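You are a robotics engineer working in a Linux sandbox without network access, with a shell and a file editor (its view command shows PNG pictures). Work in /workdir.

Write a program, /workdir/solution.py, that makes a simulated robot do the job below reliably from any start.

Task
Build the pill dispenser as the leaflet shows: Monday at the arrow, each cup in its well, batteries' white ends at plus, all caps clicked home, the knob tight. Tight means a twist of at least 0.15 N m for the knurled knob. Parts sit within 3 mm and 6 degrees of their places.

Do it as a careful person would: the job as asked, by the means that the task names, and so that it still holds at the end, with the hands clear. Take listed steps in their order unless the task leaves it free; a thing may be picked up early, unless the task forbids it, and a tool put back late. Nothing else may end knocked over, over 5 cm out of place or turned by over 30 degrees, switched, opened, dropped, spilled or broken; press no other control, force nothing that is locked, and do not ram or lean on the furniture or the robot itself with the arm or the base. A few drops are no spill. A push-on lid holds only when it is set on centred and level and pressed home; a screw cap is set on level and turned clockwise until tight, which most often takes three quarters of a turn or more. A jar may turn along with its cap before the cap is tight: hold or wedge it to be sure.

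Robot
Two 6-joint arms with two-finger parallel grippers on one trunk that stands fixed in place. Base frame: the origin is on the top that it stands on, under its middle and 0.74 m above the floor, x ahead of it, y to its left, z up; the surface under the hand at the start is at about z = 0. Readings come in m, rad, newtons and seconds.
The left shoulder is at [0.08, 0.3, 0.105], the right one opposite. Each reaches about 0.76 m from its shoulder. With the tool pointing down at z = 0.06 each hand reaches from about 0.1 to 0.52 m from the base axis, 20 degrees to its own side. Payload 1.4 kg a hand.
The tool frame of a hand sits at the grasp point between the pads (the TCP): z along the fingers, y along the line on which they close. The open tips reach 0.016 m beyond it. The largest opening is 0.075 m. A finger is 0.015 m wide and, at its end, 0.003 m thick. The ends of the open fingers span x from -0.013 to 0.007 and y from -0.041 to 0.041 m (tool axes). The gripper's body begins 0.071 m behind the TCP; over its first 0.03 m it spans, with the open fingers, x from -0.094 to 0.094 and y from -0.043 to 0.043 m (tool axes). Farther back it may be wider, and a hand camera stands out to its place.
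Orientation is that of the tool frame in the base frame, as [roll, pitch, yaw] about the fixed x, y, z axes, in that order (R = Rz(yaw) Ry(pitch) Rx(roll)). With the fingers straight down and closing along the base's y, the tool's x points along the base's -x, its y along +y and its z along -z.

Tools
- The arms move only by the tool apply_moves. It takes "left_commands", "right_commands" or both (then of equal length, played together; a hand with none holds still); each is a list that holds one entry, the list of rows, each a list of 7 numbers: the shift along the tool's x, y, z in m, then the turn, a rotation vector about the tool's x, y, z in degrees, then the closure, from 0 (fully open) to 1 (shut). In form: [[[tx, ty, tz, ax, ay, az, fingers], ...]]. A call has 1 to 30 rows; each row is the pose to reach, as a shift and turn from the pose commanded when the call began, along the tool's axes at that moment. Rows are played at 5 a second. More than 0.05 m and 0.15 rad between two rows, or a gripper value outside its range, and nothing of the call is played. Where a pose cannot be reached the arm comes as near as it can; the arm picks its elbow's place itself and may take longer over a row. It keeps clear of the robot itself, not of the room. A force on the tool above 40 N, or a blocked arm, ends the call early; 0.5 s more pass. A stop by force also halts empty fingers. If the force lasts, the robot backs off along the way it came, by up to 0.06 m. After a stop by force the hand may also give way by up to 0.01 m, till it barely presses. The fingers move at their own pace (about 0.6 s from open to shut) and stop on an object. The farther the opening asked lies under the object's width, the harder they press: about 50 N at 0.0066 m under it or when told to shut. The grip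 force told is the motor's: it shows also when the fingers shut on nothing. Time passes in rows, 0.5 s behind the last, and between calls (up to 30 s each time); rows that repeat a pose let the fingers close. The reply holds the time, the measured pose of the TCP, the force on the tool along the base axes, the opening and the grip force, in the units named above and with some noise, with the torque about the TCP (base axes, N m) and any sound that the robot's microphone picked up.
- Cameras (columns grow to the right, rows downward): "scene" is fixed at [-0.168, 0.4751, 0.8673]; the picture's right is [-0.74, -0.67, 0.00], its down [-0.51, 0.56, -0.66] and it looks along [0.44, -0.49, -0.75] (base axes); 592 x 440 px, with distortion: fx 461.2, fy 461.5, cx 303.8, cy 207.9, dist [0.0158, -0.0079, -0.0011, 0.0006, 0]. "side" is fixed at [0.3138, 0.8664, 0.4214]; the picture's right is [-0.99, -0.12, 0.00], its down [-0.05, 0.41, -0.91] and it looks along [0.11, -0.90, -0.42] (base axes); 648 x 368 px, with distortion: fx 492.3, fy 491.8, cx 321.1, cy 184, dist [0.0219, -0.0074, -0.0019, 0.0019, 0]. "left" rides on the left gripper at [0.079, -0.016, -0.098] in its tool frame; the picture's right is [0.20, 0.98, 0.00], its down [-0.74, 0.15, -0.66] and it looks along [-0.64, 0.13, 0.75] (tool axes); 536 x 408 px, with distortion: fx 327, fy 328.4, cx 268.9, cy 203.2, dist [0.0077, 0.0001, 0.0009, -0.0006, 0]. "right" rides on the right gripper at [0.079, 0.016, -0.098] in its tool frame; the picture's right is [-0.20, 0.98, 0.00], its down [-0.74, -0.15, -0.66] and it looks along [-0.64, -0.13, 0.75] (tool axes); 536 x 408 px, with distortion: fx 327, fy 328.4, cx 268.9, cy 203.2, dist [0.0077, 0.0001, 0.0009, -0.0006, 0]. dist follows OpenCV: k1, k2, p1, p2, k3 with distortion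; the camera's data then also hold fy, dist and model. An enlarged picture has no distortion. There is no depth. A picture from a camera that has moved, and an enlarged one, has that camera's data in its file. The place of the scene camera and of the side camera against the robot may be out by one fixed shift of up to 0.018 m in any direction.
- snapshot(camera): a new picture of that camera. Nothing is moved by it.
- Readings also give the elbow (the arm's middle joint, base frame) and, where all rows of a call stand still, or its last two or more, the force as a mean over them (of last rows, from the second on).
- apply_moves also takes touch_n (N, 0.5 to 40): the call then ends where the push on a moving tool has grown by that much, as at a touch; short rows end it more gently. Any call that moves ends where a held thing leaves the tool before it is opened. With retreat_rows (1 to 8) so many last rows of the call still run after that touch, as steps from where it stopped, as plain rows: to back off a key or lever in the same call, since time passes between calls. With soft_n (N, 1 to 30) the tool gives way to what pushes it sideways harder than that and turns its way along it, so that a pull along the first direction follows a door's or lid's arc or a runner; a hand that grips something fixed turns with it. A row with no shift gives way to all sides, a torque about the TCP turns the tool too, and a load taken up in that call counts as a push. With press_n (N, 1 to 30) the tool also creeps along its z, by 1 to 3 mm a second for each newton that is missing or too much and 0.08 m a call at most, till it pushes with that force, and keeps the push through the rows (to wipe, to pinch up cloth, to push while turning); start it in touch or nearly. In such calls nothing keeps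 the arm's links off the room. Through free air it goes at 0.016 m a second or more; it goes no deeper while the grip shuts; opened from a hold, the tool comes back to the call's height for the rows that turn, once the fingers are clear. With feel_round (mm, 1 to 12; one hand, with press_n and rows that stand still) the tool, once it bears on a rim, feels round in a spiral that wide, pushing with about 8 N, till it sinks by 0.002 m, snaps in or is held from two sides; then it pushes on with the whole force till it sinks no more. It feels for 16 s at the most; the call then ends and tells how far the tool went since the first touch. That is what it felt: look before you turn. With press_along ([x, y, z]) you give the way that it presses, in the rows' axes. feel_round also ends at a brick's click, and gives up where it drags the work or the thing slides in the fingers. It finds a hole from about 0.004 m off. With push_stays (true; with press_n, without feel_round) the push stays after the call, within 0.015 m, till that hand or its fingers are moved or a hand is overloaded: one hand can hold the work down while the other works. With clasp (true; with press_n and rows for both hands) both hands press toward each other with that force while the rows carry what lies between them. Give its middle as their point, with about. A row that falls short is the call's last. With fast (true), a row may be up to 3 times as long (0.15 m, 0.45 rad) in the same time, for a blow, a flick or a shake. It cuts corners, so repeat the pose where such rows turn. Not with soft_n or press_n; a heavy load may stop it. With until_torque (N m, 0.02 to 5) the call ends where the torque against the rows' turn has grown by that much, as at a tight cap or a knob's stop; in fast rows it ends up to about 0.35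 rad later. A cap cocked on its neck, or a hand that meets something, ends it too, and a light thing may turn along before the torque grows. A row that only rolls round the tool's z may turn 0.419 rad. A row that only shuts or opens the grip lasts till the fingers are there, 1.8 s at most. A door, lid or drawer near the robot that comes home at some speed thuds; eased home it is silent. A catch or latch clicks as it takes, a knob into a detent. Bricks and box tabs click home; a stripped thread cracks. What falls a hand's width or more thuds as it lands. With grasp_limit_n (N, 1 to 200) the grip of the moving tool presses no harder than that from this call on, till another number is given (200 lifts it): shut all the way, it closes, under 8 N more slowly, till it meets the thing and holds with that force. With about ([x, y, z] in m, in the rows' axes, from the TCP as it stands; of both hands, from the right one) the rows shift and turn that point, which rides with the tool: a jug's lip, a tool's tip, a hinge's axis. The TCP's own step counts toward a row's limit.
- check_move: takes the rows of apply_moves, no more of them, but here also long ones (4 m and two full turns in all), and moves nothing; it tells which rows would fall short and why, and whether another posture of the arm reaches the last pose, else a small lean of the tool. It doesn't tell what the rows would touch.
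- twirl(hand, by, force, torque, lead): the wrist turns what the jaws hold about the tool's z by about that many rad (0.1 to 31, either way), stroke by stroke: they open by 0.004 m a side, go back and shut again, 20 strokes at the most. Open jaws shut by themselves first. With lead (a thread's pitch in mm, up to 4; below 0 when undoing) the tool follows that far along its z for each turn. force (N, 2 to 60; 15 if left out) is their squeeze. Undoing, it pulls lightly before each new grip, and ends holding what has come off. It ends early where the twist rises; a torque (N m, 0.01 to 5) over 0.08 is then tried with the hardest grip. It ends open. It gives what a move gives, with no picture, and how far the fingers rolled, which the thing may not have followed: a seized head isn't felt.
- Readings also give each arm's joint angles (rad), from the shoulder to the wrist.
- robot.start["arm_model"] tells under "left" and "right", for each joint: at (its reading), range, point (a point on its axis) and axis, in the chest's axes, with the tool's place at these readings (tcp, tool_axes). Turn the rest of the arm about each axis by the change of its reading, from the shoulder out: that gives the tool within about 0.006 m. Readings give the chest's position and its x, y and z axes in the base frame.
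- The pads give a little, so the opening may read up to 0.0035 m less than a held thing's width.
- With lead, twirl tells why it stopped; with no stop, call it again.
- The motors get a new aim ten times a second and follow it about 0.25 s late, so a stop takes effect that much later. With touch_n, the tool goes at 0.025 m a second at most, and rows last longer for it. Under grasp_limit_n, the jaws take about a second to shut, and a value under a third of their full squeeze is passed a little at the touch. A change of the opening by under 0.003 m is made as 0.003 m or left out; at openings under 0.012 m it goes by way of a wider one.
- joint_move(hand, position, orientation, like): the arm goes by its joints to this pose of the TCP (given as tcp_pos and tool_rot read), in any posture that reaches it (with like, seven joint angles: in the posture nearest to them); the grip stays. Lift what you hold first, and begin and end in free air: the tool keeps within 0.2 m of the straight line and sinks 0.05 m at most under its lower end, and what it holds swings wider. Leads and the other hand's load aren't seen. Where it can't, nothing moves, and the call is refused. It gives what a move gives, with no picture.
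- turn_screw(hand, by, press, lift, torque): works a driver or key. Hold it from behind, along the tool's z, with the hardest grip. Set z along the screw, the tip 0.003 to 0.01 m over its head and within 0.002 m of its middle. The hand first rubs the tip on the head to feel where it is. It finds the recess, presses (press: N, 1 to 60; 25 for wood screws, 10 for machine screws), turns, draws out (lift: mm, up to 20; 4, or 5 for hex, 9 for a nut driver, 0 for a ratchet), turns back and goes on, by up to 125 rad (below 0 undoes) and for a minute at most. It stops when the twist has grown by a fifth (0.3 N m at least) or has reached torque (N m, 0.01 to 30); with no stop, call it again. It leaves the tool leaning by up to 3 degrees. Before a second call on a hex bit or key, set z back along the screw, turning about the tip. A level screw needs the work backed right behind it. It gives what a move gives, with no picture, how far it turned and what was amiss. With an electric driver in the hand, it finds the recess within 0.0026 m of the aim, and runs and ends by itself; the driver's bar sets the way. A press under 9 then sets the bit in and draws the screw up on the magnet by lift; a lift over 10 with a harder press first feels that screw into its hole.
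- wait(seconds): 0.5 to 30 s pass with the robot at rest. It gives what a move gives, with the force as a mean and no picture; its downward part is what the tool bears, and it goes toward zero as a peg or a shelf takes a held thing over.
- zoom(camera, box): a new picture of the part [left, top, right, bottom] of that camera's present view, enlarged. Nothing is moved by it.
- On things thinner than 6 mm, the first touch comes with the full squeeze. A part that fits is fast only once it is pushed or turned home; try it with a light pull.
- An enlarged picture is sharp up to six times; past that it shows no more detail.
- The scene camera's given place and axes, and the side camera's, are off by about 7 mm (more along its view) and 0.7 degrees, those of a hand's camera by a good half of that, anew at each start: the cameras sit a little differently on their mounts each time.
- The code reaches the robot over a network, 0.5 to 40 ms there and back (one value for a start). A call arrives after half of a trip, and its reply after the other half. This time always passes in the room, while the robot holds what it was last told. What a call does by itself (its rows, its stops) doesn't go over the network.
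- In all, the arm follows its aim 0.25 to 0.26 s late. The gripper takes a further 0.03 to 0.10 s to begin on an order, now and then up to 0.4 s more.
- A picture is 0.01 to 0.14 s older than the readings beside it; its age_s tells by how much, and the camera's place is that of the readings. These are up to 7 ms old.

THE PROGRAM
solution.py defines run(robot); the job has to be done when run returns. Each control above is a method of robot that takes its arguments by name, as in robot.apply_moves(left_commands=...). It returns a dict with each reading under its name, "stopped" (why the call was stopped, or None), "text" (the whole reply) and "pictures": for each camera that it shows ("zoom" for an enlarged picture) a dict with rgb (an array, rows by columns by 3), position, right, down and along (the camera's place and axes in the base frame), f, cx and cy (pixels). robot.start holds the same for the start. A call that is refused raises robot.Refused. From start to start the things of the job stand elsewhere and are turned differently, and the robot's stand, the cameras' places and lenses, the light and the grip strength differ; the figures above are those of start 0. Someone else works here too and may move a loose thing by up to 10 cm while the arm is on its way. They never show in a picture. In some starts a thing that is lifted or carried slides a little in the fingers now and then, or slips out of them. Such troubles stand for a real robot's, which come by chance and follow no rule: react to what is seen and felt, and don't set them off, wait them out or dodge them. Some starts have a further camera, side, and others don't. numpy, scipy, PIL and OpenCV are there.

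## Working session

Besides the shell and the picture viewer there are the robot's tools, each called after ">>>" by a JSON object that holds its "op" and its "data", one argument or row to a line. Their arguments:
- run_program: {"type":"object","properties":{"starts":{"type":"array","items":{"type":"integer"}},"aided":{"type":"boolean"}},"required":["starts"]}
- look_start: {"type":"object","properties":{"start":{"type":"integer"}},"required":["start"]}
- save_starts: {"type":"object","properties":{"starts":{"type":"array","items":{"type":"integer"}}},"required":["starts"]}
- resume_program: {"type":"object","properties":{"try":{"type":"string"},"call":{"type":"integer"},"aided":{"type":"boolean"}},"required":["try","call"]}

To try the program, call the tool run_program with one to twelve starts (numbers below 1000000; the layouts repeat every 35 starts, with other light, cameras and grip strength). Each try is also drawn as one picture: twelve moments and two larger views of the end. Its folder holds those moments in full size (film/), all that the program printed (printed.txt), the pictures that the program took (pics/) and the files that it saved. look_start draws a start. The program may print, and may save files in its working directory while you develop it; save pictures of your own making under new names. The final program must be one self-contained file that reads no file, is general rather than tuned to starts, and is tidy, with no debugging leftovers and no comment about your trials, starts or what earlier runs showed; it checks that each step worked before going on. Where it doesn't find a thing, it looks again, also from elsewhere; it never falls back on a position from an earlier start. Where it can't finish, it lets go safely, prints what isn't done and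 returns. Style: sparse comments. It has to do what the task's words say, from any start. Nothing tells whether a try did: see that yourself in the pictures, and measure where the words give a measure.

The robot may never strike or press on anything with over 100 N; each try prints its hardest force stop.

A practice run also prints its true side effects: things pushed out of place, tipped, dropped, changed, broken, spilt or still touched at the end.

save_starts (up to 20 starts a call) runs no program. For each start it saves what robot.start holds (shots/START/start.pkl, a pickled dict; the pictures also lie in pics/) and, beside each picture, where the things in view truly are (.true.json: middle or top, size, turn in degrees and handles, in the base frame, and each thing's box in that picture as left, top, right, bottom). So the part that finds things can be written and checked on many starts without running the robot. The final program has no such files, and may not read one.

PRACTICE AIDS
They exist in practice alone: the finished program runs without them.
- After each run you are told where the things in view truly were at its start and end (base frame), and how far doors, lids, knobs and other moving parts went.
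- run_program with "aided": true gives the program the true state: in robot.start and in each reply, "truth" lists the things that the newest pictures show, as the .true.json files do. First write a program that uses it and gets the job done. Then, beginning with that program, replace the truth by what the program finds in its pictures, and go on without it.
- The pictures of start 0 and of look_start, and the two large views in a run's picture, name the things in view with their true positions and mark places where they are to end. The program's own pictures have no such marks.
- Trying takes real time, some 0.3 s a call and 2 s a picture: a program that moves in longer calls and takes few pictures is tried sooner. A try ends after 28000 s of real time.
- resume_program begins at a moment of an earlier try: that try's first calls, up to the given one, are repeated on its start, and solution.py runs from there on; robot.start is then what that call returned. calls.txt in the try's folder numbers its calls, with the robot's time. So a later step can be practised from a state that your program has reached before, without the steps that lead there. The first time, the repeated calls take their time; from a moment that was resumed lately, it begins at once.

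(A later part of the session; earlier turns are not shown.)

```bash
cd /workdir; cat src/60_plan.py
```

```text
# ---------------------------------------------------------------- planning

YAWS = np.arange(36) * 10 * DEG
TILTS = np.array([-36, -28, -20, -10, 0, 6, 12, 20, 28, 36, 44, 52]) * DEG
PINCH = np.array([0, 0, 0.011])  # where the pads meet a part, in the tool frame
MARGIN = 0.02
HOVER = 0.045
SPINDLE = 0.1


def grasps(part):
    """Poses of the tool on a part, by yaw and tilt."""
    G = tool((0, 0, 0), YAWS[:, None], TILTS)
    height = part.tip + 5 * MM + 3 * MM * abs(np.sin(TILTS))
    return shift(z=height) @ G @ shift(*-PINCH)


def opening(part, spare=22 * MM):
    return min(part.width + (min(spare, 11 * MM) if part.carrier else spare), OPEN)


class Planner:
    """Knows where things are, and finds grips, views and ways that keep clear of them."""

    def __init__(self, robot):
        self.robot = robot
        self.arms = [Arm(robot, 'left'), Arm(robot, 'right')]
        self.base, self.parts = leaflet_steps()
        self.cover, self.washer, self.knob = self.parts[-4:-1]
        self.stand = self.washer.carrier = washer_stand()
        self.bench, self.room = None, MOUNTINGS
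        self.random = np.random.default_rng(0)

    def other(self, arm):
        return self.arms[arm is self.arms[0]]

    def holder(self, part):
        return next((arm for arm in self.arms if arm.load is part), None)

    def things(self, without=()):
        """The solids of all that is known to stand on the table."""
        left_out = [*without, *(arm.load for arm in self.arms if arm.load)]
        known = [p for p in [self.base, self.stand, *self.parts] if p.pose is not None and not p.on(*left_out)]
        return [solid for part in known for solid in placed(part.solids, part.pose)]

    def whole(self, part):
        """The solids of a part and of all that is on it."""
        if part is self.washer.carrier:
            return part.solids + placed(self.washer.solids, shift(z=STAND))
        return part.solids + [s for p in self.parts if p.home and p.host is part for s in placed(self.whole(p), p.place)]

    def obstacles(self, without=()):
        return self.room + self.things(without)

    def headroom(self, arm, q):
        """How far the hand and its load are above the heights at which moved things might stand."""
        centres, radii = arm.balls(q, OPEN, self.load_balls(arm))
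        spindle = 0 if self.base.place is None else norm((centres - self.base.pose[:3, 3])[..., :2]) - radii
        return (centres[..., 2] - radii - np.clip(SPINDLE + 0.11 - spindle, 0.06, SPINDLE + 0.005)).min(-1)

    def clearance(self, arm, q, gap, solids, load=None, other=None):
        """The least distance of an arm and its load from the solids, itself and the other arm."""
        centres, radii = arm.balls(q, gap, load)
        least = distance_to(solids, centres, 0.09) - radii
        least[..., -9] = 1
        other_arm = self.other(arm)
        far, sizes = other_arm.balls(other_arm.q if other is None else other, OPEN)
        if abs(far[:, 1] - centres[..., 1].mean()).min() < 0.7:
            apart = np.sqrt(np.maximum((centres ** 2).sum(-1)[..., None] + (far ** 2).sum(-1) - 2 * centres @ far.T, 0))
            least = np.minimum(least, (apart - sizes).min(-1) - radii)
        own = norm(centres[..., :-9, None, :] - centres[..., None, -9:-7, :]).min(-1) - radii[:-9] - 0.03
        return np.minimum(least.min(-1), own.min(-1))

    @staticmethod
    def load_balls(arm):
        return None if arm.load is None else np.c_[apply(arm.grip, arm.load.balls[:, :3]), arm.load.balls[:, 3]]

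    def route(self, arm, goal, gap):
        """Corners, in joint space, of a short way to the goal."""
        ends = np.array([arm.aim, goal])
        clear = partial(self.clearance, arm, gap=gap, solids=self.obstacles(), load=self.load_balls(arm))
        end_poses, end_room, end_height = arm.pose_at(ends), clear(ends), self.headroom(arm, ends)

        def passable(a, b):
            q = arm.rows_to(b, a, step=0.015)
            away = arm.pose_at(q)[:, None, :3, 3] - end_poses[:, :3, 3]
            high = self.headroom(arm, q) >= np.minimum((end_height + 0.7 * norm(away[..., :2])).min(1) - 0.012, 0)
            return high.all() and (clear(q) >= np.minimum((end_room + 0.2 * norm(away)).min(1), MARGIN) - 3 * MM).all()

        if passable(*ends):
            return [goal]
        lifts = np.array([[0, 0, 0, 0, 0, 0], [0, 0, -0.1, 0, 0, 0], [0, 0, -0.2, 0, 0, 0], [0, -0.1, -0.1, 0, 0, 0]])
        raised = arm.joints_for(shift(z=np.array([0, 0.02, 0.04, 0.07])[:, None]) @ end_poses)
        raised = (raised[..., None, :] + lifts).reshape(-1, 6)[2 * len(lifts):]
        folded = vector(np.linspace(ends[0, 0], goal[0], 3)[:, None], [-0.2, -0.55], [1.7, 1.9], 1.35, np.pi / 2, 0)
        for boldness in (0.3, 0.6, 1.0, 1.4, 1.8):
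            share = np.clip(self.random.uniform(-0.4, 1.4, (500, 1)), 0, 1)
            q = ends[0] + share * (goal - ends[0]) + self.random.normal(0, boldness, (500, 6)) * [0.15, 0.3, 0.3, 0.25, 0.06, 0.3]
            q = np.r_[raised, folded.reshape(-1, 6), q]
            q = q[(arm.room(q) > 0.04) & (skeleton(arm.side, q)[1][:, 2, 2] < -0.5)]
            nodes = np.r_[ends, q[(clear(q) > 0.75 * MARGIN) & (self.headroom(arm, q) > 0)][:70]]
            lengths = norm((nodes[:, None] - nodes) * [1, 1, 1, 0.8, 0.8, 0.3]) + 0.1
            lengths[0, 1] = lengths[1, 0] = np.inf
            tried = set()
            for _ in range(150):
                before = shortest_path(lengths, indices=0, return_predecessors=True)[1]
                way = [1]
                while way[-1] > 0:
                    way.append(before[way[-1]])
                if way[-1] < 0:
                    break
                for a, b in zip(way, way[1:]):
                    if (a, b) not in tried and not passable(nodes[b], nodes[a]):
                        lengths[a, b] = lengths[b, a] = np.inf
                        break
                    tried.add((a, b))
                else:
                    return nodes[way[-2::-1]]
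        raise NoWay('no clear way')

    def above(self, arm, T, least, gap):
        """The lowest pose over T, at least that far up, that has headroom; else the best that the arm reaches."""
        heights = least + np.arange(-4, 12) * 0.008
        poses = shift(z=heights) @ T
        q = arm.joints_for(poses)
        fine = arm.room(q) > 0.03
        if not fine.any():
            raise NoWay('out of reach')
        heights, poses, q = heights[fine], poses[fine], q[fine]
        clear = self.clearance(arm, q, gap, self.obstacles(), self.load_balls(arm))
        merit = 10 * np.minimum(heights, least) + 4 * np.minimum(clear, 0.004) + np.minimum(self.headroom(arm, q), 0.004)
        return poses[merit.argmax()]

    def travel(self, arm, T, gap=None):
        rows, at = [], arm.aim
        for corner in self.route(arm, arm.joints_for(T), max(arm.gap, gap or 0)):
            rows += [*arm.rows_to(corner, at), corner]
            at = corner
        arm.play(rows, gap)
        if arm.cut_short:
            raise Trouble('stopped on the way')

    def rest_pose(self, arm):
        """Folded, and turned as far from the work as the room allows."""
        heading = arm.side * np.arange(0 if self.bench is None else 70, -21, -10) * DEG
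        T = tool(arm.foot + vector(0.25 * np.cos(heading), 0.25 * np.sin(heading), 0.17), heading, 15 * DEG)
        room = self.clearance(arm, arm.joints_for(T), OPEN, self.room)
        return T[np.argmax(np.minimum(room, 0.03))]

    def rest(self, arm):
        T = self.rest_pose(arm)
        if norm(between(arm.pose, T)[:3]) > 0.03:
            self.travel(arm, T)

    def give_way(self, arm):
        self.rest(self.other(arm))

    def effort(self, arm, T, lift, gap, solids):
        """How awkward it is to come down from `lift` to each of the poses T; inf where the arm can't."""
        q = arm.joints_for(shift(z=np.array([0, 0.4, 1])[:, None] * lift) @ T.reshape(-1, 4, 4))
        room, cost = arm.room(q).min(0), np.full(q.shape[1], np.inf)
        ok = np.flatnonzero(room > 0.045)
        if len(ok):
            other = self.other(arm)
            clear = self.clearance(arm, q[:, ok], gap, solids, other=other.joints_for(self.rest_pose(other))).min(0)
            stretch = np.maximum(q[0, ok, 2] - 2.0, 0)
            cost[ok] = np.where(clear > 0, 0.06 / room[ok] + 0.003 / (abs(clear) + 0.002) + stretch, np.inf)
        return cost.reshape(T.shape[:-2])

    def grip_costs(self, part, pose, lift, spare):
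        """Costs by arm, yaw and tilt of holding the part at this pose."""
        costs = np.full((2, len(YAWS), len(TILTS)), np.inf)
        yaws = np.arange(9, 45, 36 // (part.ways or 36)) % 36
        T, solids = pose @ grasps(part)[yaws], self.obstacles([part])
        for k, arm in enumerate(self.arms):
            costs[k, yaws] = self.effort(arm, T, lift, opening(part, spare), solids) + 2.5 * (TILTS - 4 * DEG) ** 2
        return costs

    @staticmethod
    def lift_over(part):
        """How far above its seat a part has to come in."""
        threaded = not part.seat[:2, 3].any()
        return SPINDLE + 0.014 - part.seat[2, 3] if threaded else HOVER

    def seat_costs(self, part):
        seat = part.host.pose @ part.seat @ shift(z=max(2 * MM - part.tip, 0))
        costs = self.grip_costs(part, seat, self.lift_over(part), 8 * MM)
        return np.max([np.roll(costs, k, 1) for k in range(-3, 4)], 0) if part is self.knob else costs

    def free_spots(self, part):
        """Places on the table where the part can be put down for a new grip, the roomiest near its seat first."""
        spots = vector(*np.meshgrid(np.arange(0.12, 0.5, 0.025), np.arange(-0.6, 0.6, 0.025)), 0.006).reshape(-1, 3)
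        room = distance_to(self.obstacles([part]), spots, part.radius + 0.06) - part.radius
        cost = norm(spots - part.host.pose[:3, 3]) + 0.5 * norm(spots - part.pose[:3, 3]) - 4 * room
        chosen = []
        for spot in spots[np.argsort(cost)][room[np.argsort(cost)] > 0.018]:
            if all(norm(spot - earlier) > 0.06 for earlier in chosen):
                chosen.append(spot)
        return chosen[:16]

    def next_move(self, part):
        """The arm, its grip and where the part goes: onto its seat if one grip will do, else onto a free spot."""
        holder = self.holder(part)
        if holder:
            taking = np.full((2, len(YAWS), len(TILTS)), np.inf)
            taking[holder.choice] = 0
        else:
            taking = self.grip_costs(part, part.pose, HOVER, 22 * MM)
        placing = self.seat_costs(part)
        steps = np.arange(0, 36, 36 // (part.turns or 36))
        turned = np.array([np.roll(placing, -k, 1) for k in steps])
        total = taking + turned
        k, arm, yaw, tilt = np.unravel_index(total.argmin(), total.shape)
        best = total.min(), arm, yaw, tilt, part.seat @ flat(0, 0, YAWS[steps[k]]), True
        if best[0] > 2.6:
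            later = turned.min(0)
            turns = np.arange(0, 9 if part.ways == 4 else 36, 3 if part.ways else 36)
            for spot, turn in itertools.product(self.free_spots(part), turns):
                pose = flat(spot[0], spot[1], YAWS[turn])
                there = self.grip_costs(part, pose, HOVER, 22 * MM)
                for k in range(1 if part.ways else 36):
                    rolled = np.roll(there, -k, 1)
                    total = taking + rolled + (rolled + later).min() + 1.0
                    if total.min() < best[0]:
                        best = (total.min(), *np.unravel_index(total.argmin(), total.shape), pose @ flat(0, 0, YAWS[k]), False)
        cost, *choice, target, final = best
        if not np.isfinite(cost):
            raise NoWay('no grip reaches the ' + part.name)
        return tuple(choice), target, final

    def viewpoints(self, arm, point, distances, tilts=(-15, 0, 10, 20, 30), leans=(0,)):
        """Poses of the tool from which its camera looks at the point, and their costs."""
        yaw, tilt, lean, distance = (a.ravel() for a in np.meshgrid(np.arange(-100, 101, 20), tilts, leans, distances))
        T = tool((0, 0, 0), arm.heading(point) + yaw * DEG, tilt * DEG) @ frame(rx(lean * DEG))
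        camera = T @ arm.mount()
        T[:, :3, 3] = point - camera[:, :3, 3] - distance[:, None] * (camera[:, :3, :3] @ unit(np.array([0, -0.3, 1])))
        q = arm.joints_for(T)
        keep = (arm.room(q) > 0.06) & (abs(q[:, 0]) < 1.9) & (T[:, 0, 3] > 0.06)
        T, q, distance = T[keep], q[keep], distance[keep]
        if not len(T):
            return T, distance
        other = self.other(arm)
        keep = self.clearance(arm, q, OPEN, self.obstacles(), self.load_balls(arm),
                              other.joints_for(self.rest_pose(other))) > MARGIN
        keep &= self.headroom(arm, q) > 0
        slant = 1 - unit(apply(T, arm.mount()[:3, 3]) - point)[:, 2]
        return T[keep], (5 * distance + 2 * slant + 0.05 / arm.room(q))[keep]
```

```bash
cd /workdir; cat src/80_job.py
```

```text
# ---------------------------------------------------------------- the job

TIGHT = 0.25
PITCH = 1.25 * MM


class Handler(Searcher):
    """Picks parts up and puts them down."""

    def lower(self, arm, T, heights, free=False):
        """Steps down through these heights above T; tells whether it got through them untouched."""
        for height in heights:
            short = arm.glide(shift(z=height) @ T, free=free)
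            if arm.cut_short or short[2] < (-5 if free else -3.2) * MM:
                return False
        return True

    def approach(self, arm, T, height):
        """Comes down through free air to that height above T."""
        start = (arm.pose - T)[2, 3] - height
        steps = np.r_[np.arange(start, 0.018, -0.025), [step for step in (0.009, 0.004) if step < start - MM], 0] + height
        if not self.lower(arm, T, steps, free=True):
            raise Trouble('something is in the way')

    @staticmethod
    def centre(arm, T, heights, tolerance):
        """Sinks in small steps, which keep the joints from sticking, till the tool is right over T."""
        for height in heights:
            if norm(arm.glide(shift(z=height) @ T, free=True)[:2]) < tolerance:
                break

    def rise(self, arm, least):
        arm.glide(self.above(arm, arm.pose, least, arm.gap))

    def sight_part(self, arm, part, views, mm, height):
        """Adds a view of a part that is to be gripped; returns its pose as this arm has to reckon with it."""
        thing = self.base if part.home else part.carrier or part
        guess = shift(z=height) @ thing.pose
        views.insert(0, arm.view(thing.hull(guess, 3 * mm * MM + 4 * MM)))
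        degrees = 0.01 if not thing.turns else 1 if part is self.cover else mm
        fit = self.refit(arm, views, thing, guess, mm, degrees, 3)
        if fit.seen(views[0]) < 0.25:
            raise Lost(thing)
        thing.place = levelled(fit.T, thing.place[2, 3])
        return shift(z=(fit.T - thing.place)[2, 3]) @ part.pose

    @staticmethod
    def shut(arm, part):
        arm.play([arm.q])
        arm.set_gap(0, grasp_limit_n=part.squeeze)
        if abs(arm.gap - part.width + 1.2 * MM) > 2.5 * MM:
            raise Trouble('missed the ' + part.name)

    def grasp(self, arm, part):
        gap, G, views = opening(part), grasps(part)[arm.choice[1:]], []
        self.give_way(arm)
        self.travel(arm, self.above(arm, part.pose @ G, HOVER, gap), gap)
        pose = self.sight_part(arm, part, views, 6, 0)
        self.approach(arm, pose @ G, min(part.height - part.tip, 0.016) + 0.004)
        pose = self.sight_part(arm, part, views, 1.9, (pose - part.pose)[2, 3])
        self.approach(arm, pose @ G, 1.5 * MM)
        self.centre(arm, pose @ G, np.array([1, 0.5, 0]) * MM, 1 * MM)
        self.shut(arm, part)
        view = arm.view(part.hull(pose, 0.008))
        sideways = (inv(view.hand) @ pose)[1, 3]
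        pose = shift(*-sideways * view.hand[:3, 1]) @ pose
        fit = self.refit(arm, [view], part, pose, 0.3, 0.01 if not part.turns else 0.7 if part is self.cover else 2, 0.3)
        arm.load, arm.grip, part.carrier = part, inv(view.hand) @ fit.T, None

    def put_down(self, arm, pose):
        part, T = arm.load, pose @ inv(arm.grip)
        self.travel(arm, self.above(arm, T, HOVER, arm.gap))
        self.approach(arm, T, 0.01)
        self.lower(arm, T, np.arange(7.5, -13, -2.5) * MM)
        part.place = levelled(arm.pose @ arm.grip)
        self.let_go(arm, 22 * MM)

    def let_go(self, arm, spare):
        arm.play([arm.q])
        part, arm.load = arm.load, None
        arm.set_gap(opening(part, spare))
        self.rise(arm, HOVER)

    def fetch(self, part):
        """Takes a part in a grip that also does for its seat; returns the arm and the part's place on its host."""
        if part is self.cover and not self.holder(part):
            self.inspect(part)
        for _ in range(4):
            choice, target, final = self.next_move(part)
            arm = self.arms[choice[0]]
            if arm.load is None:
                arm.choice = choice
                self.grasp(arm, part)
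                self.rise(arm, HOVER)
            if final:
                return arm, target
            self.put_down(arm, target)
        raise Trouble('no grip brings the ' + part.name + ' to its seat')

    def back_off(self):
        """Lifts both hands clear of what they were at."""
        for arm in self.arms:
            if arm.load and arm.load.home:
                arm.load = None
            if self.headroom(arm, arm.q) < 0:
                arm.play([arm.q], None if arm.load or arm.gap < 5 * MM else min(arm.gap + 8 * MM, OPEN))
                self.rise(arm, HOVER)


class Job(Handler):
    """Puts the parts together."""

    def sight_host(self, arm, views, host, guess, mm):
        """Fits what a part is built onto; returns its pose as this arm has to reckon with it."""
        fit = self.refit(arm, views, host, guess, mm, 1.5 if host is self.base else 3, 3 if mm > 2 else 1)
        if fit.count < 40:
            return guess
        if fit.score < 0.25:
            raise Lost(self.base)
        if host is not self.base:
            play = (4.5 if host is not self.cover else 1) * DEG
            host.place = host.seat @ flat(0, 0, np.clip(yaw_of(inv(self.base.pose) @ fit.T), -play, play))
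        self.base.place = levelled(fit.T if host is self.base else fit.T @ inv(host.place))
        return fit.T

    def sight_seat(self, arm, target, seat, mm):
        """Looks at the held part and its host; returns the seat's pose."""
        part = arm.load
        both = np.r_[part.hull(seat, 0.02), part.hull(arm.pose @ arm.grip, 0.005)]
        views = [arm.view()] + ([arm.view(both)] if part.radius < 0.05 else [])
        self.sight_grip(arm, views[-1])
        return self.sight_host(arm, views, part.host, levelled(seat, seat[2, 3]) @ inv(target), mm) @ target

    def insert(self, arm, target):
        """Brings the held part down into its seat; returns the seat's pose."""
        part = arm.load
        seat = part.host.pose @ target
        self.give_way(arm)
        self.travel(arm, self.above(arm, seat @ inv(arm.grip), self.lift_over(part), arm.gap))
        seat = self.sight_seat(arm, target, seat, 4)
        # What a single camera misjudges is distance, so later tries go nearer and farther.
        for farther in np.array([0, 0, 1.8, -1.8, 3.5, -3.5]) * MM:
            self.approach(arm, seat @ inv(arm.grip), part.entry + 0.004)
            seat = self.sight_seat(arm, target, seat, 1.5)
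            T = shift(*farther * unit(arm.pose[:2, 0])) @ seat @ inv(arm.grip)
            self.centre(arm, T, np.array([3, 2.5, 2, 1.5]) * MM + part.entry, 0.55 * MM)
            self.lower(arm, T, np.arange(part.entry - 1 * MM, part.proud - 7 * MM, -2.5 * MM))
            if part is self.cover and self.height_over(arm, seat) < 9 * MM:
                self.wiggle(arm, seat)
            if self.is_seated(arm, seat):
                seat = self.sight_seat(arm, target, seat, 1)
                if self.is_seated(arm, seat) and (not part.snaps or self.snap(arm)):
                    return seat
            arm.glide(shift(z=part.entry + 0.012) @ T)
        raise Trouble('the ' + part.name + " doesn't go in")

    def wiggle(self, arm, seat):
        """Turns the held part to and fro under a light push, so that its tab drops between the keys."""
        for turns in ((0, 4), (4, -4), (-4, 0)):
            height = self.height_over(arm, seat) - 1 * MM
            arm.follow(seat @ flat(0, 0, np.linspace(*turns, 9) * DEG, height) @ inv(arm.grip), force=4)

    @staticmethod
    def height_over(arm, seat):
        return (inv(seat) @ arm.pose @ arm.grip)[2, 3]

    def is_seated(self, arm, seat):
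        return self.height_over(arm, seat) < arm.load.proud + (3.5 if arm.load.snaps else 2.5) * MM

    def snap(self, arm):
        clicks = arm.clicks
        for force in (12, 18, 25, 32):
            arm.push(force)
            if arm.clicks > clicks:
                return True
        return False

    def fit_in(self, part):
        arm, target = self.fetch(part)
        seat = self.insert(arm, target)
        part.place, part.home = target, True
        if part is self.knob:
            part.place = target @ shift(z=part.proud)
        else:
            self.let_go(arm, 8 * MM)
        return arm, seat

    def tighten(self, knob):
        """Turns the knob home stroke by stroke, about the stud whatever the tool's tilt, till it twice resists."""
        arm = self.holder(knob)
        if not arm:
            costs = self.seat_costs(knob)
            choice = np.unravel_index(costs.argmin(), costs.shape)
            arm, knob.place = self.arms[choice[0]], knob.seat @ shift(z=(knob.place - knob.seat)[2, 3])
            arm.choice = choice
            self.grasp(arm, knob)
        gap, held = opening(knob, 12 * MM), arm.pose @ arm.grip
        proud, turns = (knob.place - knob.seat)[2, 3], np.arange(-12, 13) * 0.12
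        poses = levelled(held, held[2, 3] - proud) @ flat(0, 0, turns) @ inv(arm.grip)
        fine = np.isfinite(self.effort(arm, shift(z=proud) @ poses, 0.02, gap, self.obstacles()))
        low, high = 13 - np.argmin(np.r_[fine[12::-1], False]), 11 + np.argmin(np.r_[fine[12:], False])
        poses, stroke, stops = poses[min(low, 10):max(high, 14) + 1], poses[min(low, 10):12], 0
        for _ in range(70):
            before = arm.pose
            arm.follow(shift(z=proud) @ stroke[::-1], force=3, until_torque=TIGHT)
            proud = max(proud - PITCH * abs(yaw_of(arm.pose @ inv(before))) / (2 * np.pi), 0)
            knob.place, stops = knob.seat @ shift(z=proud), stops + 1 if arm.cut_short else 0
            if stops == 2:
                return self.let_go(arm, 12 * MM)
            at = abs(yaw_of(poses @ inv(arm.pose))).argmin()
            arm.play([arm.q])
            arm.set_gap(gap)
            arm.follow(shift(z=proud) @ poses[[*range(at, len(poses)), -1]], free=True)
            self.shut(arm, knob)
            stroke = poses[:-1]
        raise Trouble("the knob doesn't get tight")

    def locate(self, part):
        for thing in (self.base, part.carrier or part):
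            if thing in self.lost or thing.place is None:
                self.find(thing)
                self.lost.discard(thing)
                if thing is self.base:
                    self.inspect(thing)

    def persist(self, step, part):
        """Does a step, and tries again from fresh looks where it fails."""
        for _ in range(6):
            try:
                self.locate(part)
                return step(part)
            except Lost as lost:
                self.lost.add(lost.part)
                last = lost
            except Trouble as trouble:
                last = trouble
            self.note_trouble(last)
            self.back_off()
        raise last
```

```bash
cd /workdir; cat src/70_watch.py src/75_search.py
```

```text
# ---------------------------------------------------------------- looking

class Watcher(Planner):
    """Keeps the places of things, and the arms' errors, up to date from pictures."""

    def __init__(self, robot):
        super().__init__(robot)
        self.album = []  # (arm, view) of the wide views so far
        self.marks = []  # (name, pose) of a large part for each spell in which it stood still
        self.sightings = []  # (arm, mark, joint angles, pose before the camera, doubt)

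    def scenery(self, arm, part):
        """What may hide a part from this arm's camera."""
        held = [] if arm.load in (None, part) else placed(arm.load.solids, arm.pose @ arm.grip)
        return self.things([part]) + held + placed(LEAFLET, self.bench)

    def without_arms(self, view):
        for arm in self.arms:
            for centre, radius in zip(*arm.balls(arm.q, arm.gap)):
                if view.depth(centre) > 0.15:
                    view.hide(centre[None], 0.8 * radius)
        return view

    def learn(self):
        """Fits the arms' errors and the marks' poses to all sightings; returns how badly each one fits."""
        who, marks, q, seen, doubts = map(np.array, zip(*self.sightings))
        whiten = np.linalg.inv(np.linalg.cholesky(doubts))

        def misses(x):
            poses, drifts = np.empty_like(seen), []
            for k, arm in enumerate(self.arms):
                bias = USUAL + SPREAD * x[17 * k:17 * k + 17]
                poses[who == k] = arm.pose_at(q[who == k], bias) @ arm.mount(bias) @ seen[who == k]
                drifts += list(arm.drift(bias) / (2.5 * MM))
            off = whiten @ between(flat(*x[34:].reshape(-1, 3)[marks].T), poses)[..., None]
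            return np.r_[off.ravel(), x[:34], drifts]

        start = [(arm.bias - USUAL) / SPREAD for arm in self.arms] + [np.r_[T[:2, 3], yaw_of(T)] for _, T in self.marks]
        best = least_squares(misses, np.concatenate(start), method='lm', x_scale='jac', max_nfev=600)
        for k, arm in enumerate(self.arms):
            arm.bias = USUAL + SPREAD * best.x[17 * k:17 * k + 17]
        self.marks = [(name, flat(*x)) for (name, _), x in zip(self.marks, best.x[34:].reshape(-1, 3))]
        return norm(best.fun[:6 * len(q)].reshape(-1, 6))

    def note(self, arm, view, part, fit):
        """Takes a fit of a large part as a sighting; one that doesn't agree with the earlier ones starts a new spell."""
        spells = [k for k, (name, _) in enumerate(self.marks) if name == part.name]
        doubt = fit.doubt + leeway(fit.T, view.hand, [0.4] * 3, [0.12] * 3)
        before = [a.bias for a in self.arms]
        for mark in spells[-1:] + [len(self.marks)]:
            marks = list(self.marks)
            self.marks += [(part.name, levelled(fit.T))] * (mark == len(marks))
            self.sightings.append((self.arms.index(arm), mark, view.q, inv(view.T) @ fit.T, doubt))
            self.misfit = self.learn()
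            if self.misfit.max() < 6:
                part.place = self.marks[mark][1]
                return True
            self.sightings.pop()
            self.marks, self.arms[0].bias, self.arms[1].bias = marks, *before
        return False

    def calibrate(self, arm, mark, count):
        """Learns the errors of the arm's readings from several views of one large part."""
        self.give_way(arm)
        visited = []
        for _ in range(count + 4):
            T, cost = self.viewpoints(arm, apply(mark.pose, mark.corners.mean(0)), (0.22, 0.28, 0.35, 0.45), leans=(-20, 0, 20))
            if visited:
                apart = norm((arm.joints_for(T)[:, None] - visited) * [1, 1, 1, 1.5, 2, 0.7]).min(1)
                cost = cost - 2 * np.minimum(apart, 1.2)
            self.travel(arm, T[cost.argmin()])
            picture = arm.view().picture
            visited.append(arm.q)
            if len(arm.finger_views) < 5:
                arm.find_fingers(picture)
            view = self.without_arms(arm.view_of(picture))
            self.album.append((arm, view))
            fit = self.relocate(arm, view, mark, 0.07 if len(visited) < 3 else 0.03)
            count -= fit.score > 0.5 and self.note(arm, view, mark, fit)
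            if not count:
                return
        raise Trouble('the ' + mark.name + ' is not seen well enough')

    def relocate(self, arm, view, part, reach):
        solids, around = self.whole(part), self.scenery(arm, part)
        best = Fit([], solids, part.pose, np.eye(6))
        for _, T in slide(view, solids, part.pose @ flat(0, 0, np.array([0, -8, 8]) * DEG), reach, around, 2):
            doubt = leeway(T, view.T, [2] * 3, [5] * 3) + leeway(T, T, [20, 20, 10], [1, 1, 10])
            fit = Fit([view], solids, T, doubt, around, 14)
            best = max(best, Fit([view], solids, T, doubt, around, 8, fit.T), key=lambda fit: fit.score)
        return best

    def refit(self, arm, views, part, guess, mm, degrees, height=0.2):
        """Fits a part that stands on the table or in its seat, about as far off its guessed place as that."""
        solids, around, view = self.whole(part), self.scenery(arm, part), views[0]
        doubt = leeway(guess, view.hand, [0.6] * 3, [0.25] * 3) + leeway(guess, guess, [mm, mm, height], [0.1, 0.1, degrees])
        start = guess
        if mm > 2:
            turns = np.array([0, -1, 1])[:3 if degrees > 3 else 1] * degrees * DEG
            start = (slide(view, solids, guess @ flat(0, 0, turns), 2.5 * mm * MM, around) or [(0, guess)])[0][1]
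        fit = Fit(views, solids, guess, doubt, around, 12, start)
        return Fit(views, solids, guess, doubt, around, 6, fit.T)

    def refit_grip(self, arm, view, mm, degrees):
        """Fits the held part in the hand."""
        part, around = arm.load, self.scenery(arm, arm.load)
        guess, pinch = view.hand @ arm.grip, view.hand @ shift(*PINCH)
        doubt = leeway(guess, pinch, [mm, 0.3, mm], [0.3, degrees, 0.3]) + leeway(guess, guess, [0] * 3, [0, 0, 0.5])
        starts = [guess]
        if mm > 1:
            swung = pinch @ frame(ry(np.array([0, -1, 1, -2, 2]) * degrees * DEG)) @ inv(pinch) @ guess
            starts += [T for _, T in slide(view, part.solids, swung, 2.5 * mm * MM, around, 2)]
        fits = [Fit([view], part.solids, guess, doubt, around, 12, start) for start in starts]
        return Fit([view], part.solids, guess, doubt, around, 6, max(fits, key=lambda fit: fit.score).T)

    def sight_grip(self, arm, view):
        """Follows the held part in the fingers; a slide is believed only where the picture clearly shows it."""
        firm, slid = self.refit_grip(arm, view, 0.4, 0.5), self.refit_grip(arm, view, 3, 6)
        arm.grip = inv(view.hand) @ (slid if slid.score > max(firm.score + 0.15, 0.4) else firm).T

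    def look_at(self, part):
        """A steep view of a part from a free hand."""
        middle, options = apply(part.pose, part.corners.mean(0)), []
        for arm in (arm for arm in self.arms if arm.load is None):
            T, cost = self.viewpoints(arm, middle, (0.22, 0.27, 0.33, 0.42), (-30, -15, 0, 15), (-20, 0, 20))
            options += [(cost[k] + 0.2 * self.random.random(), arm, T[k]) for k in np.argsort(cost)[:3]]
        for _, arm, T in sorted(options, key=lambda option: option[0]):
            try:
                self.give_way(arm)
                self.travel(arm, T, 0.004)
                return arm, self.without_arms(arm.view(part.hull(part.pose, 0.04)))
            except NoWay:
                continue
        raise NoWay('no view of the ' + part.name)

    def inspect(self, part):
        """Fixes the place of a large part; the cover's yaw shows in its window and tab alone."""
        arm, view = self.look_at(part)
        fit = self.relocate(arm, view, part, 0.045)
        if part is self.cover and fit.score > 0.25:
            turned = fit.T @ flat(0, 0, np.arange(0, 360, 4) * DEG)
            for vote, T in slide(view, window_and_tab(), turned, 4 * MM, placed(part.solids[:4], fit.T)):
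                fit = self.refit(arm, [view], part, frame(T[:3, :3], fit.T[:3, 3]), 1.5, 3)
        if fit.score < 0.33:
            raise Lost(part)
        part.place = levelled(fit.T)



SURE, LIKELY = 0.5, 0.33


class Searcher(Watcher):
    """Finds things whose place is not known."""

    def __init__(self, robot):
        super().__init__(robot)
        self.lost = set()
        self.fixed_cameras = {camera: picture['rgb'].shape[1::-1] for camera, picture in robot.start['pictures'].items()
                              if camera in ('scene', 'side')}

    def overview(self, camera):
        """A picture from a fixed camera."""
        reply = self.robot.zoom(camera=camera, box=[0, 0, *self.fixed_cameras[camera]])
        return self.without_arms(View(reply['pictures']['zoom']))

    def find_bench(self, view):
        """Places the bench by its leaflet, with slack for the fixed camera's error."""
        poses = flat(*np.meshgrid([0.42, 0.52, 0.62], np.arange(-0.5, 0.51, 0.1))).reshape(-1, 4, 4)
        fits = [Fit([view], LEAFLET, T, leeway(T, T, [30, 30, 0.2], [0.1, 0.1, 3]) + leeway(T, view.T, [5] * 3, [0.5] * 3),
                    reach=10) for _, T in slide(view, LEAFLET, poses, 0.08, keep=6)]
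        best = max(fits, key=lambda fit: fit.score * np.sqrt(fit.count), default=None)
        if best is not None and best.score > 0.45:
            self.bench = levelled(best.T)
            self.room = MOUNTINGS + placed(BENCH, self.bench)
            self.room += [solid for y in (-0.03, 0.03) for solid in placed(LEAFLET, self.bench @ shift(-0.035, y))]

    def refit_bench(self):
        views = [view for view in self.past_views() if len(Edges(view, LEAFLET, self.bench)) > 25]
        doubt, T = leeway(self.bench, self.bench, [20, 20, 0.5], [0.05, 0.05, 2]), self.bench
        for reach in (24, 16, 8):
            fit = Fit(views, LEAFLET, self.bench, doubt, reach=reach, start=T)
            T = fit.T
        if fit.score > 0.35:
            self.bench = levelled(T)
            self.room = MOUNTINGS + placed(BENCH, self.bench)

    def past_views(self):
        for arm, view in self.album:
            view.hand = arm.pose_at(view.q)
            view.T = view.hand @ arm.mount()
            yield view

    def table(self):
        """Points of the table on which parts may lie, and how likely each is to hold one."""
        grid = vector(*np.meshgrid(np.arange(-0.53, 0.15, 0.03), np.arange(-0.52, 0.57, 0.03)), 0.015).reshape(-1, 3)
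        cells = apply(self.bench, grid)
        inner = (abs(grid[:, :2] - [-0.2, 0.02]) < [0.26, 0.47]).all(1)
        free = distance_to(MOUNTINGS + placed(BENCH, self.bench), cells, 0.01) > 0
        return cells[free], np.where(inner, 1.0, 0.25)[free]

    def shown(self, view, cells):
        """Which cells a view shows well."""
        sight_lines = cells + np.linspace(0.05, 0.6, 12)[:, None, None] * (view.eye - cells)
        free = distance_to(MOUNTINGS + placed(LEAFLET, self.bench), sight_lines, 0.02).min(0) > 0.005
        return free & self.in_sight(view, apply(inv(view.T), cells), view.eye - cells) & view.shows(view.pixel(cells), 0)

    @staticmethod
    def in_sight(lens, local, away):
        share = (lens.f * local[..., :2] / np.maximum(local[..., 2:], 1e-3) + lens.centre) / lens.size
        beside_fingers = abs(share[..., 0] - 0.5) > 0.9 * (share[..., 1] - 0.25)
        return (abs(share - 0.5) < 0.44).all(-1) & beside_fingers & (norm(away) < 0.55) & (unit(away)[..., 2] > 0.5)

    def sweep(self, cells, weights):
        """Yields views from the free hands, each time of the weightiest cells that have not been seen yet."""
        closeness = np.exp(-(norm(cells[:, None] - cells) / 0.12) ** 2)
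        arm = self.album[-1][0] if self.album else None
        while weights.sum() > 1:
            aim = (closeness @ weights * (weights > 0)).argmax()
            options = []
            for seer in (seer for seer in self.arms if seer.load is None):
                T, cost = self.viewpoints(seer, cells[aim], (0.25, 0.32, 0.4, 0.5), (-30, -15, 0, 15), (-20, 0, 20))
                if len(T):
                    camera = T @ seer.mount()
                    seen = self.in_sight(Camera(seer.lens, np.eye(4)), apply(inv(camera), cells), camera[:, None, :3, 3] - cells)
                    cost = 0.3 * cost - seen @ weights / (closeness[aim] @ weights) + 0.15 * self.random.random(len(T))
                    options.append((cost.min() + 0.4 * (seer is not arm), seer, T[cost.argmin()]))
            weights = weights * (1 - 0.7 * closeness[aim])
            if options:
                _, arm, T = min(options, key=lambda option: option[0])
                try:
                    self.give_way(arm)
                    self.travel(arm, T, 0.004)
                except NoWay:
                    continue
                view = self.without_arms(arm.view())
                self.album.append((arm, view))
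                weights = weights * ~self.shown(view, cells)
                yield view

    def examine(self, view, part, point):
        """Tries the part with its patch at that point; returns how well it fits, and its pose."""
        _, radius, middle = part.patch
        count = int(min(1500 * part.radius, 35) / part.turns) + 1 if part.turns else 1
        poses = flat(*point[:2], np.arange(count) / count * 2 * np.pi / max(part.turns, 1)) @ shift(*-middle[:2])
        solids, around, finds = self.whole(part), self.things([part]), [(0.0, None)]
        for vote, T in slide(view, solids, poses, 0.65 * radius, around, 2):
            if vote > 0.15:
                doubt = leeway(T, T, [8, 8, 0.2], [0.1, 0.1, 6 * bool(part.turns) + 0.01])
                fit = Fit([view], solids, T, doubt + leeway(T, view.T, [1] * 3, [0.3] * 3), around, 6)
                whole = view.shows(view.pixel(apply(fit.T, part.corners))).mean()
                finds.append((fit.score * min(whole / 0.85, 1) * colour_match(view, part, fit.T), levelled(fit.T)))
        return max(finds, key=lambda find: find[0])

    def plausible(self, view, points, middle):
        """Whether these points are on free table, and nothing known stands between the camera and `middle`."""
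        sight_line = middle + np.linspace(0.003, 0.3, 100)[:, None] * unit(view.eye - middle)
        points, solids = points * [1, 1, 0] + UP * 2 * MM, MOUNTINGS + placed(BENCH, self.bench) + self.things()
        on_bench = (abs(apply(inv(self.bench), middle)[:2] - [-0.2, 0.02]) < [0.38, 0.62]).all()
        return on_bench and (distance_to(solids, np.r_[points, sight_line], 0.01) > 0).all()

    def allot(self, finds, parts):
        """Shares the sites of the finds out among the parts so that they fit best in all; returns the least score."""
        sites, best = [], {}
        for score, name, T, view in sorted(finds, key=lambda find: -find[0]):
            part = next((part for part in parts if part.name == name), None)
            if part and self.plausible(view, apply(T, 0.7 * part.balls[:, :3]), apply(T, part.patch[2])):
                near = [k for k, site in enumerate(sites) if norm(site - T[:2, 3]) < 0.028]
                sites += [] if near else [T[:2, 3]]
                best.setdefault((near[0] if near else len(sites) - 1, name), (score, T))
        table = np.array([[best.get((k, part.name), [0])[0] for k in range(len(sites) + len(parts))] for part in parts])
        rows, columns = linear_sum_assignment(table, maximize=True)
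        for part, k in zip(parts, columns):
            part.place = best.get((k, part.name), (0, None))[1]
        return table[rows, columns].min()

    def spot(self, views, parts):
        """Looks for these parts in one view after the other; those that aren't found are left without a place."""
        groups = [[part for part in parts if (part.radius > 0.06) == large] for large in (True, False)]
        finds = []
        for view in views:
            least = 1
            for part in parts:
                part.place = None
            for group in filter(None, groups):
                for name, part in {part.name: part for part in group}.items():
                    settled = [apply(T, part.patch[2]) for score, other, T, _ in finds if other == name and score > 0.65]
                    points = [p for p in patches(view, part.patch, 8) if self.plausible(view, p[None], p)
                              and all(norm(p - earlier) > 1.2 * part.patch[1] for earlier in settled)]
                    for point in points[:3] if part.radius < 0.06 or not settled else []:
                        score, T = self.examine(view, part, point)
                        finds += [(score, name, T, view)] * int(score > LIKELY)
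                least = min(least, self.allot(finds, group))
            if least > SURE:
                break

    def find(self, part):
        """Looks for one part, first round its last place; failing that, for all loose parts afresh."""
        cells, weights = self.table()
        near = 0 if part.place is None else norm(cells - part.place[:3, 3]) < 0.12 + part.radius / 2
        overviews = map(self.overview, self.fixed_cameras if part is self.base else ())
        self.spot(itertools.chain(overviews, self.sweep(cells, 0.1 * weights + near)), [part])
        if part.place is None and part is not self.base:
            self.spot(self.sweep(cells, weights), self.loose_parts())
        if part.place is None:
            raise Trouble(f'the {part.name} is not to be found')

    def loose_parts(self):
        return [part.carrier or part for part in self.parts if not part.home and not self.holder(part)]

    def survey(self):
        """Finds the bench and the base, learns the arms' errors there, and finds the parts."""
        for camera in [*self.fixed_cameras] * 2:
            if self.bench is None:
                self.find_bench(self.overview(camera))
            for arm in self.arms:
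                self.rest(arm)
        if self.bench is None:
            raise Trouble('the leaflet is not to be found')
        self.find(self.base)
        for arm in self.arms:
            self.calibrate(arm, self.base, 6)
        views, (cells, weights) = list(self.past_views()), self.table()
        for view in views:
            weights = weights * (1 - 0.7 * self.shown(view, cells))
        self.spot(itertools.chain(views, self.sweep(cells, weights)), self.loose_parts())
        self.refit_bench()
```

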